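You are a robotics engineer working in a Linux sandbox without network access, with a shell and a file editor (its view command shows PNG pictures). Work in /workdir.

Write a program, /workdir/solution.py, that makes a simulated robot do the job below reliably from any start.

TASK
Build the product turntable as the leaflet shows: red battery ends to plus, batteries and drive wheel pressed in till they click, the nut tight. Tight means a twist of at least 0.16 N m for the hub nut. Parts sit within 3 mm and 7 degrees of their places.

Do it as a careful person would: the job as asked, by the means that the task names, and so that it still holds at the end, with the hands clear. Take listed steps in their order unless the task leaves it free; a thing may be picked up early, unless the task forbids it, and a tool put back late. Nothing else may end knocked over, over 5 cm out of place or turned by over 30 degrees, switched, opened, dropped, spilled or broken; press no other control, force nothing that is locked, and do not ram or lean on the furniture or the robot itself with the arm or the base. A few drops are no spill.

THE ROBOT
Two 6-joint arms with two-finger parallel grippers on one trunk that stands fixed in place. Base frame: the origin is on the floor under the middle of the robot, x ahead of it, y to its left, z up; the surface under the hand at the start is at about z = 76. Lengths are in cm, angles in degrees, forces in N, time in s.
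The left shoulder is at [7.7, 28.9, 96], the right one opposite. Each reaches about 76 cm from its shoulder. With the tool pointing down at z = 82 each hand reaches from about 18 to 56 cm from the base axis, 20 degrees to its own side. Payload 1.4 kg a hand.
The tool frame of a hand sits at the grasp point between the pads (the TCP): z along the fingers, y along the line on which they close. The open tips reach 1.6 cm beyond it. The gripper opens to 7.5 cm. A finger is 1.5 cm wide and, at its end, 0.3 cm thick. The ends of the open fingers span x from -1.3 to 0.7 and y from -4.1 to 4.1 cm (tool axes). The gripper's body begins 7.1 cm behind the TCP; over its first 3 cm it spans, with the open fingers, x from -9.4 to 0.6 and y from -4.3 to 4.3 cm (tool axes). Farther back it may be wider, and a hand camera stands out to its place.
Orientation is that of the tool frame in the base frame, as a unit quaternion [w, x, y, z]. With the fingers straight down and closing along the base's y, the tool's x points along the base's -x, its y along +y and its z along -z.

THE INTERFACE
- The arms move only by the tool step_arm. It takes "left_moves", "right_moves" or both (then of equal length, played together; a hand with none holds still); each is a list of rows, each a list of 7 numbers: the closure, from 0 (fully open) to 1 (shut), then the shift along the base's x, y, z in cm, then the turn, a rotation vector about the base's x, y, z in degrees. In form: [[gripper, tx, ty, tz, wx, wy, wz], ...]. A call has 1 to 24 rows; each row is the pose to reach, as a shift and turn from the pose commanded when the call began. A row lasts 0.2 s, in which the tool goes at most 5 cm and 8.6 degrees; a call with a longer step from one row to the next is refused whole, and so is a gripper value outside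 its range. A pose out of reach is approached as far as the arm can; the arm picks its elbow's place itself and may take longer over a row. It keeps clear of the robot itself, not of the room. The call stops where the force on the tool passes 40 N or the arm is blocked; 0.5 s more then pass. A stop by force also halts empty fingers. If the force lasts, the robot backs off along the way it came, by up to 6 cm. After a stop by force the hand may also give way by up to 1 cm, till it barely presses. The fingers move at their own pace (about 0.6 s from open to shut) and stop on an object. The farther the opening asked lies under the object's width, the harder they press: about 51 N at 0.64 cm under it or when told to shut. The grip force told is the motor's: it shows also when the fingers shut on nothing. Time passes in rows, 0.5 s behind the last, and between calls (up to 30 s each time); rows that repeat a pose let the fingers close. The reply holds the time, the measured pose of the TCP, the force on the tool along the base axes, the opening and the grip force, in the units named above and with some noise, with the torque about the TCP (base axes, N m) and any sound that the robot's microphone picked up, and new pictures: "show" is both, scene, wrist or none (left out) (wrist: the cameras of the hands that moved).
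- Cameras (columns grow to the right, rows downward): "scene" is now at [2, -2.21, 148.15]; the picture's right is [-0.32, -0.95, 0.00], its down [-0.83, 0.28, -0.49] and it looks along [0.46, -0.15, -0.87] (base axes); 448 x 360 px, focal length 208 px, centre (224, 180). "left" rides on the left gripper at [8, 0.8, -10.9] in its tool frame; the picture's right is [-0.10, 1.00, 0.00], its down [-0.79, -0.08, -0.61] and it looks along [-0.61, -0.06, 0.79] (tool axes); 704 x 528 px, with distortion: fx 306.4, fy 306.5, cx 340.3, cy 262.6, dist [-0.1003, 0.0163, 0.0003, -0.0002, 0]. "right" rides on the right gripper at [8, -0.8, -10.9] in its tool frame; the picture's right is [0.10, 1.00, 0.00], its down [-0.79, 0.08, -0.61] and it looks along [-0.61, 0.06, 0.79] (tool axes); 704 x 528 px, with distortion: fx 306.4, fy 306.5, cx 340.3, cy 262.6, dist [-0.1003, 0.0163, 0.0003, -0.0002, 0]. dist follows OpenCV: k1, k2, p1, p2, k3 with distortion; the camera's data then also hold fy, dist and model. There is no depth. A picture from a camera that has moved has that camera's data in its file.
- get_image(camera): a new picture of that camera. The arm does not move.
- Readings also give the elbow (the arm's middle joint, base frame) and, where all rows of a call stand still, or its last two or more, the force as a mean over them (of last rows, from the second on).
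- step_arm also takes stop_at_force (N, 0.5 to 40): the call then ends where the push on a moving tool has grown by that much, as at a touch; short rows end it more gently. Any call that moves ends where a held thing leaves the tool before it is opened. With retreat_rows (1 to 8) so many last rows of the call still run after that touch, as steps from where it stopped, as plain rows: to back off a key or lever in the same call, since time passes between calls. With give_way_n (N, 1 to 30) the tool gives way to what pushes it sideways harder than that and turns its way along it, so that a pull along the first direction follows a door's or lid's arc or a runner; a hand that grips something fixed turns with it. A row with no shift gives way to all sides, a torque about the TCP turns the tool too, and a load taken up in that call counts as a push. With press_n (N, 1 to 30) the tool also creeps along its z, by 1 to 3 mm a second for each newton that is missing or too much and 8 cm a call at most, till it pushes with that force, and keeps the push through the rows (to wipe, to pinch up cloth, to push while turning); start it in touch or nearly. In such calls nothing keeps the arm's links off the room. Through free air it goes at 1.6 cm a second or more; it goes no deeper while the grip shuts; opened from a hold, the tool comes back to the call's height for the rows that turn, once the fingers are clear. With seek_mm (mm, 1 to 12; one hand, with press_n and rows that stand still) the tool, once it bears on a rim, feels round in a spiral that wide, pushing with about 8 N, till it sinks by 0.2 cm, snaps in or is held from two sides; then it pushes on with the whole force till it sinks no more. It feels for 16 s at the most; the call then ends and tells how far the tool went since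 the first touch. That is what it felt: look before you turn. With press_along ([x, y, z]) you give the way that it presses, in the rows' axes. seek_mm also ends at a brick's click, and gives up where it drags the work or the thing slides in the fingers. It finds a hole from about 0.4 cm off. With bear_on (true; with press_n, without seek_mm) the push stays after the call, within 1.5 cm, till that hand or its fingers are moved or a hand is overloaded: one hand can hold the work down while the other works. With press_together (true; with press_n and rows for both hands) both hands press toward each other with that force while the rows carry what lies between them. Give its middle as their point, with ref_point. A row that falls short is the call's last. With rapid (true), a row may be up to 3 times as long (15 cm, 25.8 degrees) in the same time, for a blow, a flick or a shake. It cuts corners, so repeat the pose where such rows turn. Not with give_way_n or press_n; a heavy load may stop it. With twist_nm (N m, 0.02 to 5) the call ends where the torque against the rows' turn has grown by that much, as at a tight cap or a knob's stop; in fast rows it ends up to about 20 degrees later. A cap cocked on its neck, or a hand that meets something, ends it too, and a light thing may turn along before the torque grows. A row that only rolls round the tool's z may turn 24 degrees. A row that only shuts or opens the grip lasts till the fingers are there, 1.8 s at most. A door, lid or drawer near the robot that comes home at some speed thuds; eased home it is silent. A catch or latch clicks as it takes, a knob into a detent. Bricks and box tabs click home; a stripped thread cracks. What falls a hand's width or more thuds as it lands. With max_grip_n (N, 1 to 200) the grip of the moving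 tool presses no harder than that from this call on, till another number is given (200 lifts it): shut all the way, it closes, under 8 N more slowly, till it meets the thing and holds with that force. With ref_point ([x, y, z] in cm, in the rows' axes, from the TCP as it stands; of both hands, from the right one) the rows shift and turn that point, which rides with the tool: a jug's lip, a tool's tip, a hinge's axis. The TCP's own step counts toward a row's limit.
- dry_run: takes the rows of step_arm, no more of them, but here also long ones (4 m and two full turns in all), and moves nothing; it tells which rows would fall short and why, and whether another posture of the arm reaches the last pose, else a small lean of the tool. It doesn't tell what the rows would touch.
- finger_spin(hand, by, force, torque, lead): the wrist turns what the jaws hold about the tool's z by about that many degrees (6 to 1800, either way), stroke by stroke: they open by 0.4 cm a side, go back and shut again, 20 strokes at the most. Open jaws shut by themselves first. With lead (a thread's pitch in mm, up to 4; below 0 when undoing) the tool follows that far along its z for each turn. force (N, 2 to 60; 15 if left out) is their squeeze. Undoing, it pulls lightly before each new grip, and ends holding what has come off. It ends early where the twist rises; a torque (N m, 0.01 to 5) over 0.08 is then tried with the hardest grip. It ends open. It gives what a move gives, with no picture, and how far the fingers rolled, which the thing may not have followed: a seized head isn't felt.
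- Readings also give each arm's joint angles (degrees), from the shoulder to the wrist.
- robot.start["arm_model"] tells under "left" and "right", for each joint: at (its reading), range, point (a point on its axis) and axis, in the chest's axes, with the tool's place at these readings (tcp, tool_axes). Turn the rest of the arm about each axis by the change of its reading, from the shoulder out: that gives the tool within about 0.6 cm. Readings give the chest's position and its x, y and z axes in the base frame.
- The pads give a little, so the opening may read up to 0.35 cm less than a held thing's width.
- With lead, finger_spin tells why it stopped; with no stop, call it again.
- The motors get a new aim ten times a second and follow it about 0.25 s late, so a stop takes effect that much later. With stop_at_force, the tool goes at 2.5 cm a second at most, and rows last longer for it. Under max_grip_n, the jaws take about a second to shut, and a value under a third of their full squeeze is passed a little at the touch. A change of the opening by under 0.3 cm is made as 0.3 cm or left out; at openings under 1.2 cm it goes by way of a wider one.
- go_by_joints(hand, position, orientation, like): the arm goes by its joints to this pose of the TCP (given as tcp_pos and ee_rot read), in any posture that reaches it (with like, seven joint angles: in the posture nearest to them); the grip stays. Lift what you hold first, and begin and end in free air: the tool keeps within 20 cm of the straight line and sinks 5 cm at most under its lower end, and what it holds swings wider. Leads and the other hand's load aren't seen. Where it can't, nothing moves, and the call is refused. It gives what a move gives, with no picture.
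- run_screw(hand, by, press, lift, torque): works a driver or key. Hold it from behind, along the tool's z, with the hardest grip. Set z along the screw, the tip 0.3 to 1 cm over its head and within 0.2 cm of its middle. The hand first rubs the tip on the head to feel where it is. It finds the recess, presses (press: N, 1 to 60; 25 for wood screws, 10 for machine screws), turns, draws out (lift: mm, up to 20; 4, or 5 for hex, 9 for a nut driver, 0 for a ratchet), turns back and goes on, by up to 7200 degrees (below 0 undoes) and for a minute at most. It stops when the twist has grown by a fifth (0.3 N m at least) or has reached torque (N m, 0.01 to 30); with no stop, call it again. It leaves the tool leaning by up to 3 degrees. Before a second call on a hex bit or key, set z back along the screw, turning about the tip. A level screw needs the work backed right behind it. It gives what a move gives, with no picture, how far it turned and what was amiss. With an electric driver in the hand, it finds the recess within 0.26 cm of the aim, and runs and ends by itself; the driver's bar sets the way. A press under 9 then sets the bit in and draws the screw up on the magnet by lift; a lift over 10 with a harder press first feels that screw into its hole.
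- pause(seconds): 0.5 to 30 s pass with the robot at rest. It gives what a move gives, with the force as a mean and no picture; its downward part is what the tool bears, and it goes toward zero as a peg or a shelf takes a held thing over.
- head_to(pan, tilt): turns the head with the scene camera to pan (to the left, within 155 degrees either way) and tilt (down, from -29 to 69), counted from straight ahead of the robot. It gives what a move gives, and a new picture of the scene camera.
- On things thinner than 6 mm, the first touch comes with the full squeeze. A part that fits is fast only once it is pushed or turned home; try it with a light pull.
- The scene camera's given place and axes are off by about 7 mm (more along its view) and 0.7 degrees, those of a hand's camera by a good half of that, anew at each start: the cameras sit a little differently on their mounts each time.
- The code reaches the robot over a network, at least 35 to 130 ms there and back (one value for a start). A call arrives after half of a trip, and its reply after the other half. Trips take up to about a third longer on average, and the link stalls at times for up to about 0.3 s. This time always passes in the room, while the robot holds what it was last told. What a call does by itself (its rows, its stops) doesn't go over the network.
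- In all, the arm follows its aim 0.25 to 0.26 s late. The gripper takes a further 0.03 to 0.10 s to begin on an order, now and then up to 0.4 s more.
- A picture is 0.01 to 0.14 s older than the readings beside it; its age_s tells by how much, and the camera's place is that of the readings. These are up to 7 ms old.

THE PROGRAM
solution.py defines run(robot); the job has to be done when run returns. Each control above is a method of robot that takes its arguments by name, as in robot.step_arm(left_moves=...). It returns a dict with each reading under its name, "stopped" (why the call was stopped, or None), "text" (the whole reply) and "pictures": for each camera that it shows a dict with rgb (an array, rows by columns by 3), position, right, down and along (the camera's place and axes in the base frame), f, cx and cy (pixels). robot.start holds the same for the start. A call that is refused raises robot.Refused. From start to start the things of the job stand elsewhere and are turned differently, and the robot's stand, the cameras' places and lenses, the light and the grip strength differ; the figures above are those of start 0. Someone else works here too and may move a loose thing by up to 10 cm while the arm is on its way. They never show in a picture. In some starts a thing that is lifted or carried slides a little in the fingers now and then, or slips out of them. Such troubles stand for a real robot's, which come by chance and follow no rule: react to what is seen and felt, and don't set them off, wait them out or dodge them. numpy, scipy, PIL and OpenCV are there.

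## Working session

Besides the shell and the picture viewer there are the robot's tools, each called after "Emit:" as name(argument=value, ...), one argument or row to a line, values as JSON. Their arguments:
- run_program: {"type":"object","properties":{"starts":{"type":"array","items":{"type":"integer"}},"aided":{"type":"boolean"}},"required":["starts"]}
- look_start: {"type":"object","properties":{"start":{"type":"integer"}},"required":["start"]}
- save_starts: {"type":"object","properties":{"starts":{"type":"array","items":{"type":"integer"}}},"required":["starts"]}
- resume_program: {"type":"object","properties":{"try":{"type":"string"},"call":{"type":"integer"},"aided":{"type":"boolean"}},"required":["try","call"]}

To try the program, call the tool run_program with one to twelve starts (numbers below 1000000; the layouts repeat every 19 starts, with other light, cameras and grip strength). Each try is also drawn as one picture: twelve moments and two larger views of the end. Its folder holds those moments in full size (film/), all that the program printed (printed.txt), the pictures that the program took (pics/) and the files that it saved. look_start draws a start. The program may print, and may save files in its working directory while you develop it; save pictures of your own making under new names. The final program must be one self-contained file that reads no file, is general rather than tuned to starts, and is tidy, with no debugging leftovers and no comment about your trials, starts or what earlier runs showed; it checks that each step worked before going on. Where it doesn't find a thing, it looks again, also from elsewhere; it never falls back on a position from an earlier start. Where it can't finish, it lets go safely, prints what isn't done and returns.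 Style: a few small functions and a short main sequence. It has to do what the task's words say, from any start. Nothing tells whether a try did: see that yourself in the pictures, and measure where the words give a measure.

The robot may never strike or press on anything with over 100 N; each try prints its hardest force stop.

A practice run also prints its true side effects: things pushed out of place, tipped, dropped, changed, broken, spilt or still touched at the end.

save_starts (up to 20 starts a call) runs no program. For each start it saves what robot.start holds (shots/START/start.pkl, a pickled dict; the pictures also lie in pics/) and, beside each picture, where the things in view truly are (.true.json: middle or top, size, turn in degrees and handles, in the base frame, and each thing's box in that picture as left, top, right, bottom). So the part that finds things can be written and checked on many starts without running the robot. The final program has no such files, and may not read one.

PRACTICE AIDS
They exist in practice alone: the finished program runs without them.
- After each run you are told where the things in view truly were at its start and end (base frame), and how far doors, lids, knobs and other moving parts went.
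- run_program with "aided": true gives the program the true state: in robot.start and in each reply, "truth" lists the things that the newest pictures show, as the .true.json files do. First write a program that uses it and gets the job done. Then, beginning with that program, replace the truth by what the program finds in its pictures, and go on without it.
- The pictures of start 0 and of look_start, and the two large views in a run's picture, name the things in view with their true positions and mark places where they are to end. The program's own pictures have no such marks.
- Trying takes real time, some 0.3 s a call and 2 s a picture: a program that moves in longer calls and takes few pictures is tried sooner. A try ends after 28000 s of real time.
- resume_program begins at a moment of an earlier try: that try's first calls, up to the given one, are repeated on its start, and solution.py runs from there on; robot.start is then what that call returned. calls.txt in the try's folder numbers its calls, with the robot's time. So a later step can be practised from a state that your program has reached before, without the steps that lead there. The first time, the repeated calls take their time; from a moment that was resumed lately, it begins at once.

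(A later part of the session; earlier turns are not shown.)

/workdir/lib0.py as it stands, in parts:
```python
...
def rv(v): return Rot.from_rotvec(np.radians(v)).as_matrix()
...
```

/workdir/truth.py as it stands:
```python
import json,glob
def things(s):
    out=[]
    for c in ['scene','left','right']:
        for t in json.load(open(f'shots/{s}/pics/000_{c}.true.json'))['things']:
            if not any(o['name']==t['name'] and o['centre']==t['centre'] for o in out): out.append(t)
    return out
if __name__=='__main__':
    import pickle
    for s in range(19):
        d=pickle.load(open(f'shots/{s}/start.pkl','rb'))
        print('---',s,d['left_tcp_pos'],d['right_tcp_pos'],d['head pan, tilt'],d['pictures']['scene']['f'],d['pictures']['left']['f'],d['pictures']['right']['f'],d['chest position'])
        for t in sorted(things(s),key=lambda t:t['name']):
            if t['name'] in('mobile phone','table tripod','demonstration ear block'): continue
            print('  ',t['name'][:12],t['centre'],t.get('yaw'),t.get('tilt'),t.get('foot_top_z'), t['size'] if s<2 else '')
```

View /workdir/v/m.png

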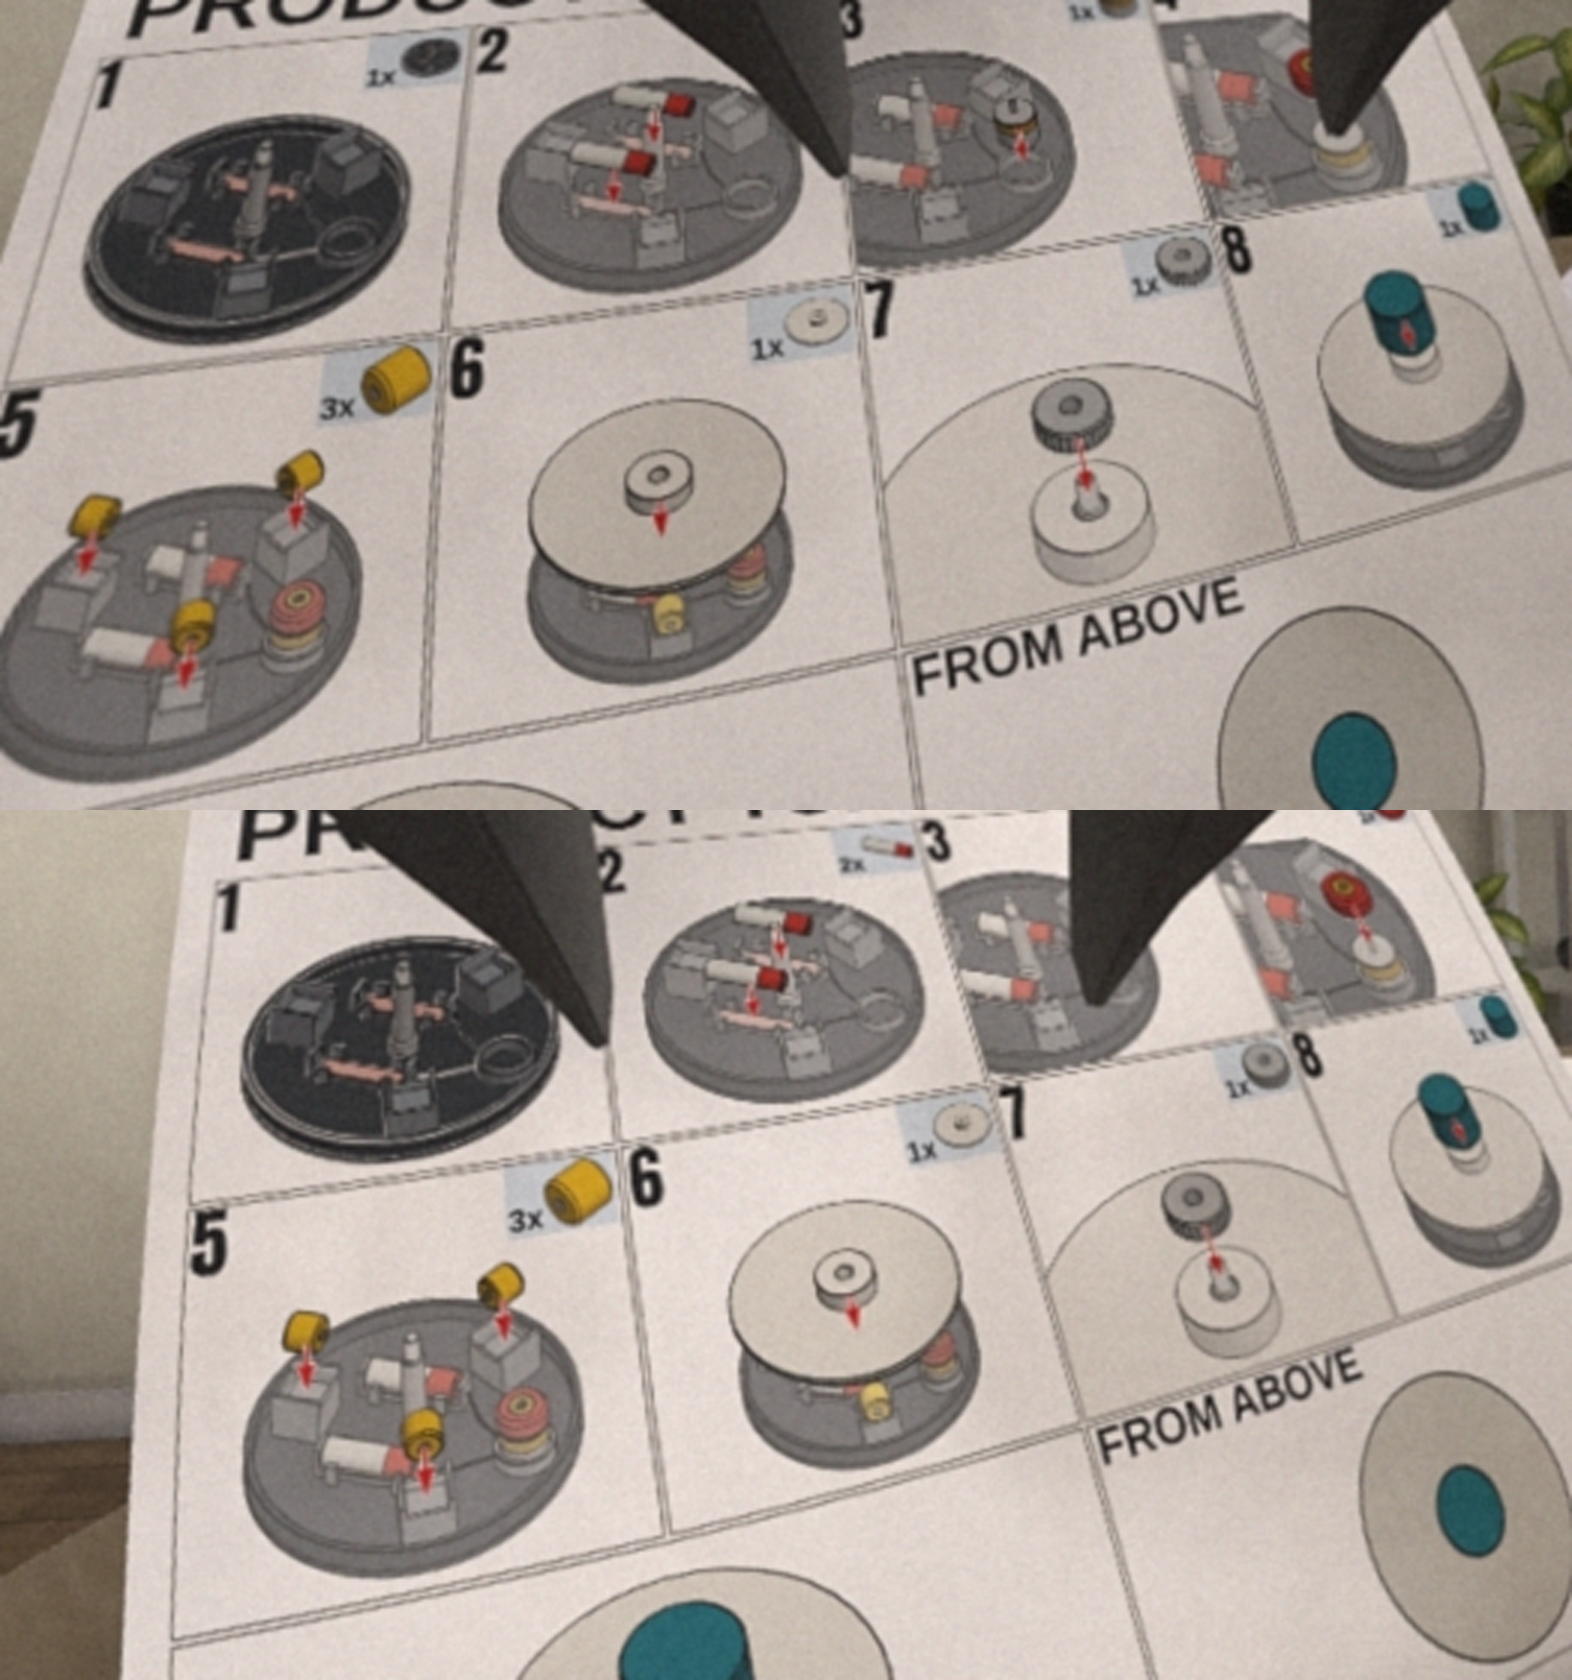

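View /workdir/v/m2.png

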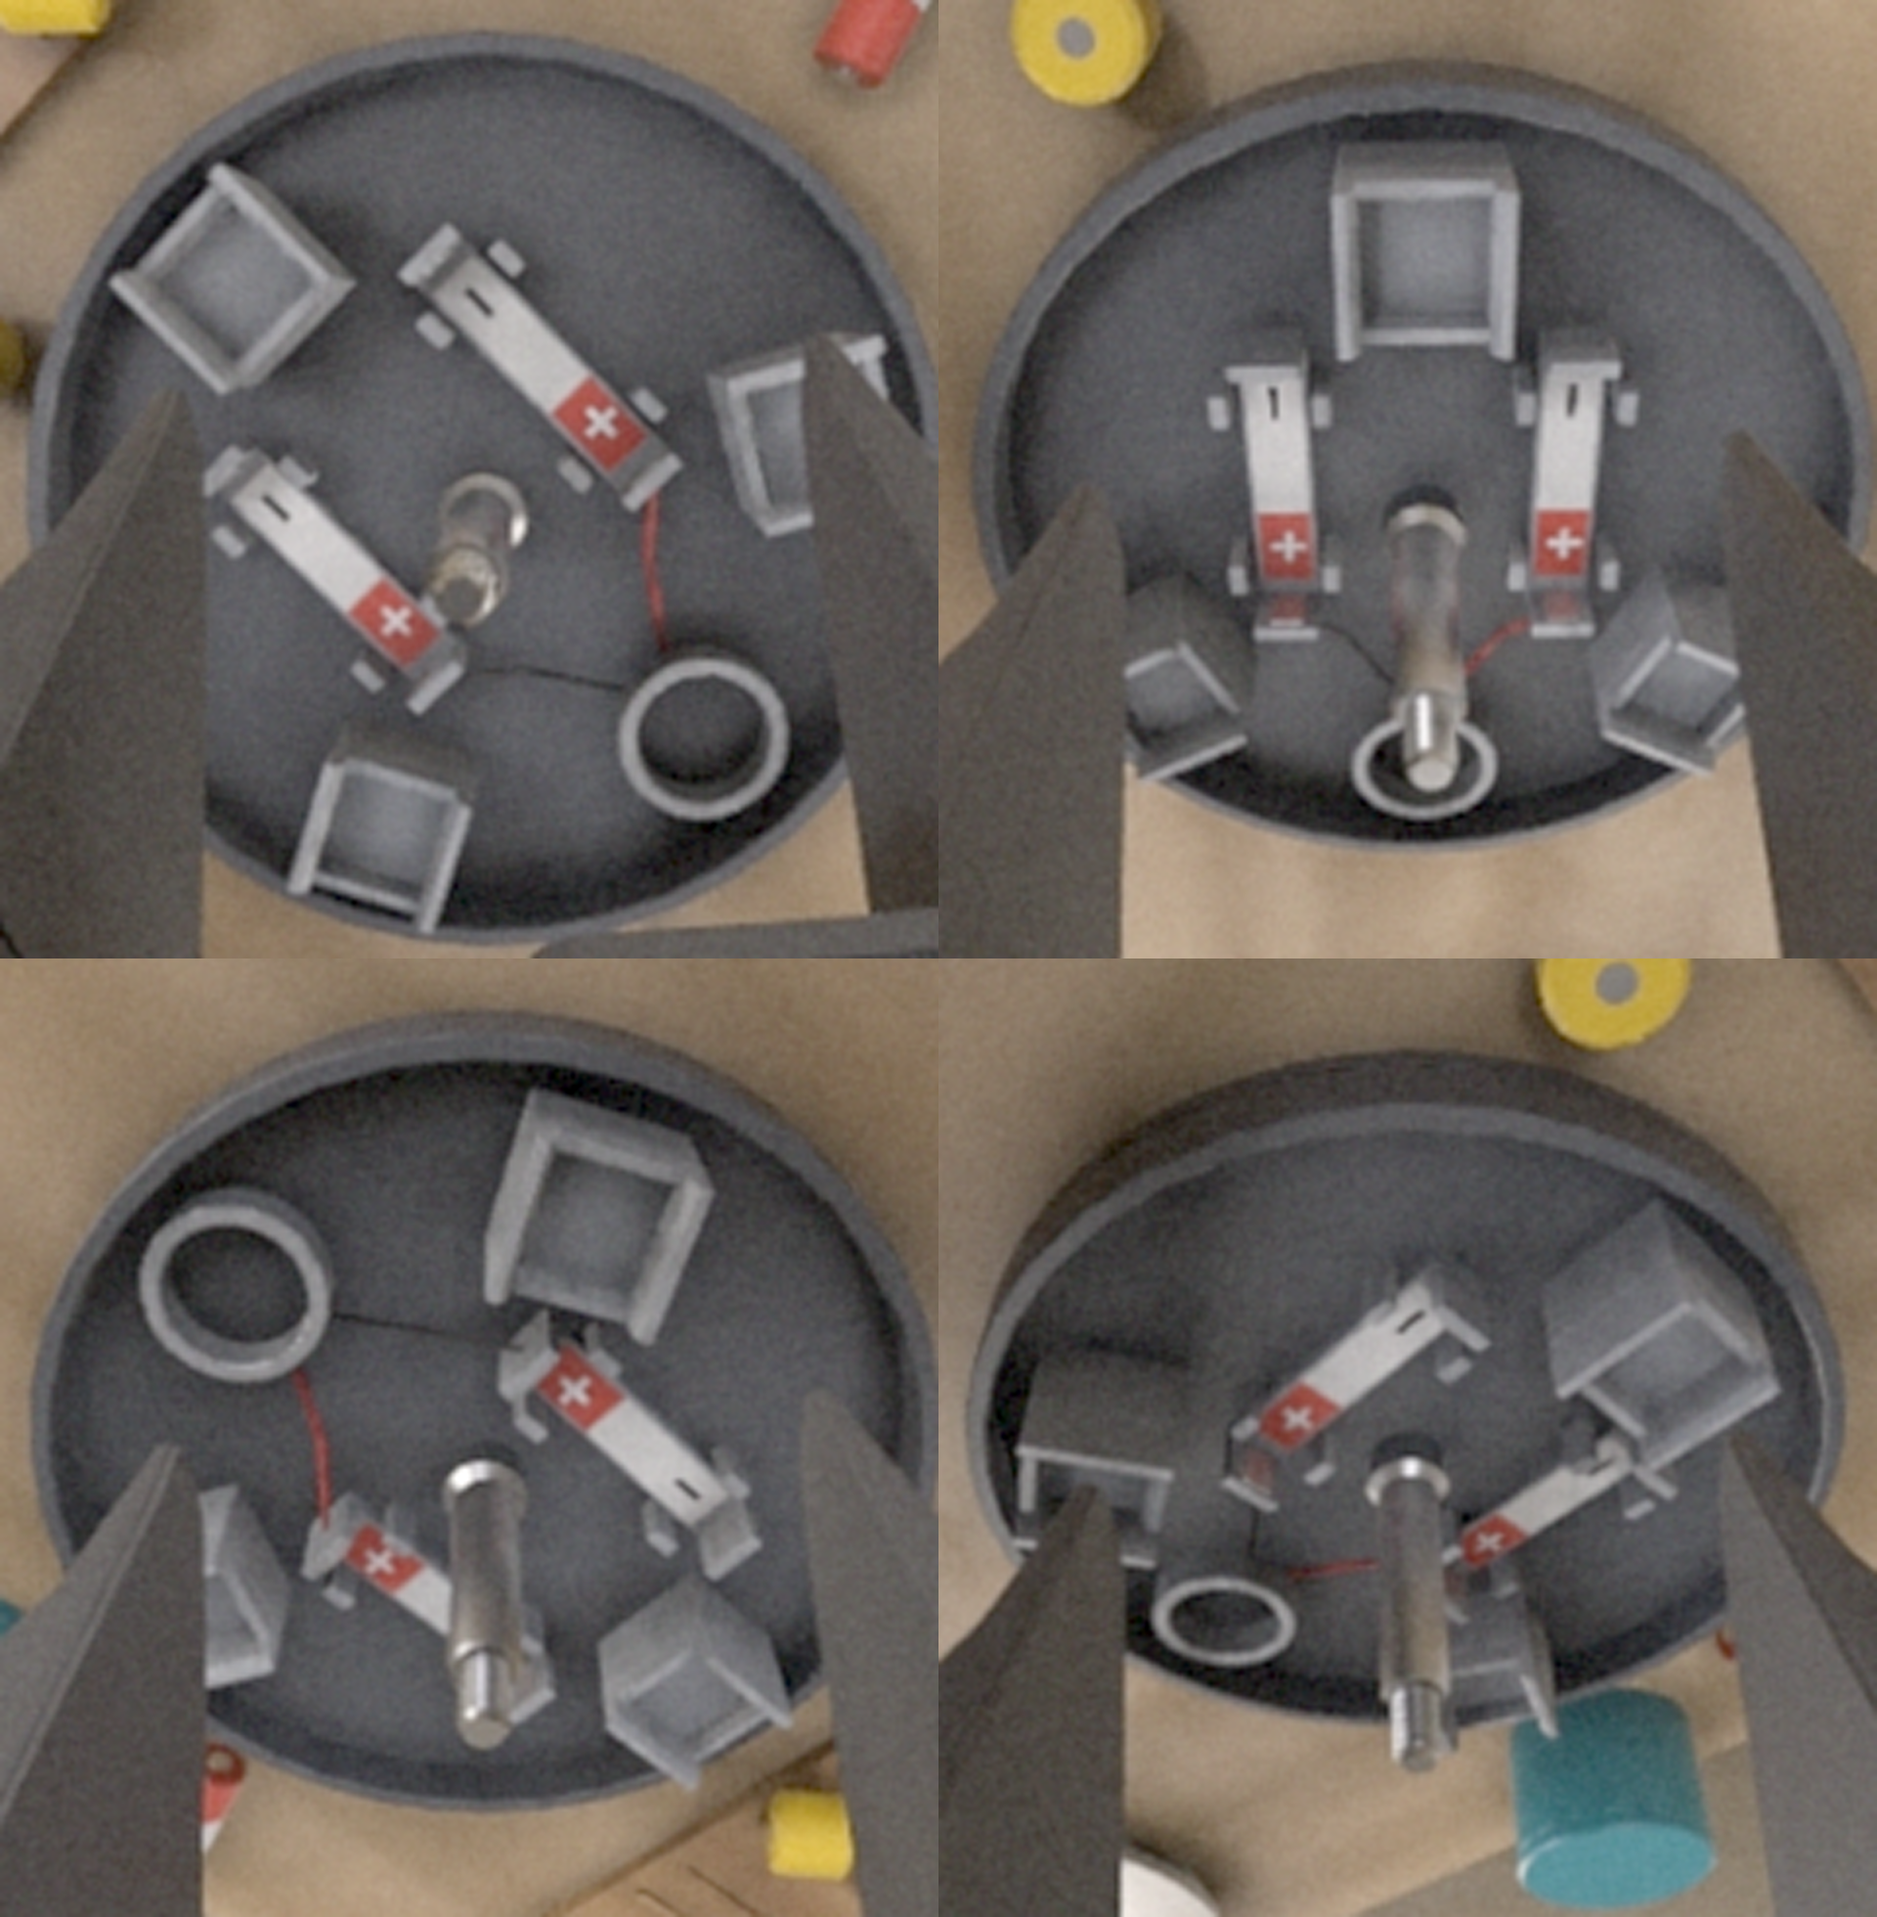

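```bash
cd /workdir
cat > ba0.py <<'E'
from lib0 import *
from scipy.optimize import least_squares
R='runs/004_start16/'
tiles={'b9':(0,0,215,125),'b6':(960,0,220,100),'b12':(0,980,215,100),'b5':(960,980,220,90)}
obs={'b9':dict(pA=(609,426),pB=(400,628),mA=(485,306),mB=(279,513),ring=(714,749),sp=(466,602),col=(490,522),k1=(215,170),k2=(113,288),k3=(228,399),k4=(362,287), l1=(293,903),l2=(436,947)),
'b6':dict(pB=(1305,552),pA=(1586,550),mB=(1292,408),mA=(1594,405),ring=(1444,778),sp=(1449,783),k2=(1352,195),k1=(1540,195),k3=(1356,363),k4=(1537,362),l2=(1160,790)),
'b12':dict(pA=(385,1581),pB=(582,1407),mB=(697,1509),ring=(238,1309),sp=(491,1750),l2=(540,1150),l1=(722,1210)),
'b5':dict(pB=(1316,1437),mB=(1431,1337),pA=(1512,1561),ring=(1240,1641),sp=(1439,1781),k3=(1578,1412),k1=(1803,1410))}
del obs['b12']['l1'],obs['b12']['l2'],obs['b6']['l2'],obs['b9']['l1'],obs['b9']['l2']
def proj(pic,Rc,t,P):
    c=(P-t)@Rc
    return cv2.projectPoints(c.reshape(-1,3),np.zeros(3),np.zeros(3),np.array([[pic['f'],0,pic['cx']],[0,pic['fy'],pic['cy']],[0,0,1]]),pic['dist'])[0].reshape(-1,2)
pics={n:pickle.load(open(R+n+'.pkl','rb'))['pictures']['left'] for n in obs}
Rb=rv([0,0,-91]); tb=np.array([34.5,2.7,76.8])
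def pts(g):
    return dict(pA=[g[0],g[1],g[2]],pB=[g[0],-g[1],g[2]],mA=[g[3],g[1],g[2]],mB=[g[3],-g[1],g[2]],ring=[g[4],0,g[5]],sp=[0,0,7.9],col=[0,0,g[6]],
      k1=[g[7],g[9],g[10]],k2=[g[7],-g[9],g[10]],k3=[g[8],-g[9],g[10]],k4=[g[8],g[9],g[10]])
def res(x,show=False):
    P=pts(x); out=[]
    for i,(n,o) in enumerate(obs.items()):
        pic=pics[n]; e=x[11+6*i:17+6*i]
        Rc=np.array([pic['right'],pic['down'],pic['along']]).T; t=pic['position']; c=t+13.5*pic['along']
        Rc2=rv(e[3:])@Rc; t2=c+e[:3]+rv(e[3:])@(t-c)
        out+=list(e[:3]/1.)+list(e[3:]/5)
        for k,uv in o.items():
            T=tiles[n]; uv=(np.array(uv)/.9917-T[:2]+.5)/4-.5+T[2:]
            r=proj(pic,Rc2,t2,Rb@np.array(P[k])+tb)[0]-uv
            out+=list(r/.7)
            if show: print(n,k,r.round(1))
        if show: print(n,e.round(2))
    return np.array(out)
x=np.r_[1,2.7,1.5,-2,6,1.5,2,-7.5,-5,1.3,3,np.zeros(24)]
s=least_squares(res,x,loss='soft_l1'); res(s.x,True); print(s.x[:11].round(2))
pickle.dump({n:s.x[11+6*i:17+6*i] for i,n in enumerate(obs)},open('v/e0.pkl','wb'))
E
python3 ba0.py; python3 -c "
import pickle
for s in range(0,19,4):
    d=pickle.load(open(f'shots/{s}/start.pkl','rb'))
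    for c in ('left','right'):
        p=d['pictures'][c]; print(s,c,p['f'],p['cx'],p['cy'],p['dist'])
"
```

```text
b9 pA [-0.7  0.5]
b9 pB [-0.1  0.4]
b9 mA [ 0.1 -0.3]
b9 mB [0.4 0.2]
b9 ring [ 0.2 -0.4]
b9 sp [0.  0.2]
b9 col [-0.1 -0. ]
b9 k1 [ 1.9 -0.3]
b9 k2 [0.2 0.1]
b9 k3 [-0.1  0.3]
b9 k4 [-6.1 -0.8]
b9 [-0.18 -0.33  0.07  0.34  0.27 -1.06]
b6 pB [-0.3  0.1]
b6 pA [-0.2  0.1]
b6 mB [-0.1 -0.4]
b6 mA [ 0.8 -0.2]
b6 ring [0.1 0. ]
b6 sp [ 0.  -0.2]
b6 k2 [-0.1  0. ]
b6 k1 [ 0.  -0.3]
b6 k3 [0.8 0.4]
b6 k4 [-1.1  0.4]
b6 [-0.01 -0.48  0.17 -0.15  0.12 -1.16]
b12 pA [ 0.2 -0.1]
b12 pB [0.7 0.1]
b12 mB [-0.4  0.1]
b12 ring [-0.4  0. ]
b12 sp [ 0.  -0.1]
b12 [ 0.24  0.31  0.31  0.49 -0.13 -0.79]
b5 pB [-0.1 -0.7]
b5 mB [0.2 0.5]
b5 pA [-0.8  0.1]
b5 ring [0.4 0. ]
b5 sp [0.1 0.2]
b5 k3 [-0.2 -0.2]
b5 k1 [ 0.2 -0. ]
b5 [ 0.03  0.03  0.45  0.36 -0.34 -0.95]
[ 0.29  2.74  1.24 -2.85  6.07  1.6   1.48 -7.36 -4.72  1.35  3.52]
0 left 306.4 340.3 262.6 [-0.1003  0.0163  0.0003 -0.0002  0.    ]
0 right 306.4 340.3 262.6 [-0.1003  0.0163  0.0003 -0.0002  0.    ]
4 left 306.4 340.3 262.6 [-0.1003  0.0163  0.0003 -0.0002  0.    ]
4 right 306.4 340.3 262.6 [-0.1003  0.0163  0.0003 -0.0002  0.    ]
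8 left 306.4 340.3 262.6 [-0.1003  0.0163  0.0003 -0.0002  0.    ]
8 right 306.4 340.3 262.6 [-0.1003  0.0163  0.0003 -0.0002  0.    ]
12 left 306.4 340.3 262.6 [-0.1003  0.0163  0.0003 -0.0002  0.    ]
12 right 306.4 340.3 262.6 [-0.1003  0.0163  0.0003 -0.0002  0.    ]
16 left 306.4 340.3 262.6 [-0.1003  0.0163  0.0003 -0.0002  0.    ]
16 right 306.4 340.3 262.6 [-0.1003  0.0163  0.0003 -0.0002  0.    ]
```

```bash
cd /workdir && cat > rect.py <<'E'
from lib0 import *
R='runs/004_start16/'
E=pickle.load(open('v/e0.pkl','rb'))
Rb=rv([0,0,-91]); tb=np.array([34.5,2.7,76.8])
def cam(n):
    pic=pickle.load(open(R+n+'.pkl','rb'))['pictures']['left']; e=E[n]
    Rc=np.array([pic['right'],pic['down'],pic['along']]).T; t=pic['position']; c=t+13.5*pic['along']
    return pic,rv(e[3:])@Rc,c+e[:3]+rv(e[3:])@(t-c)
def proj(pic,Rc,t,P):
    c=(P-t)@Rc; x=c[:,:2]/c[:,2:]; r2=(x**2).sum(1,keepdims=True); d=pic['dist']
    return x*(1+d[0]*r2+d[1]*r2*r2)*pic['f']+[pic['cx'],pic['cy']]
def rect(n,z,x0,x1,y0,y1,S=80):
    pic,Rc,t=cam(n)
    X,Y=np.meshgrid(np.arange(x0*S,x1*S)/S,-np.arange(-y1*S,-y0*S)/S)
    P=np.c_[X.ravel(),Y.ravel(),np.full(X.size,z)]@Rb.T+tb
    uv=proj(pic,Rc,t,P).astype(np.float32).reshape(*X.shape,2)
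    im=cv2.remap(pic['rgb'][:,:,::-1].copy(),uv[...,0],uv[...,1],cv2.INTER_CUBIC)
    im=(255*(im/255.)**.6).astype(np.uint8)
    for x in range(x0,x1):
        for y in range(y0,y1+1):
            cv2.circle(im,((x-x0)*S,(y1-y)*S),2,(0,255,0),-1)
        cv2.putText(im,str(x),((x-x0)*S,12),0,.5,(0,255,255))
    for y in range(y0,y1): cv2.putText(im,str(y),(0,(y1-y)*S),0,.5,(0,255,255))
    return im
if __name__=='__main__':
    cv2.imwrite('v/m.png',np.vstack([rect('b9',1.24,-9,9,-5,5),rect('b6',3.5,-9,9,-4,4)]))
E
python3 rect.py
```

```text
(no output)
```

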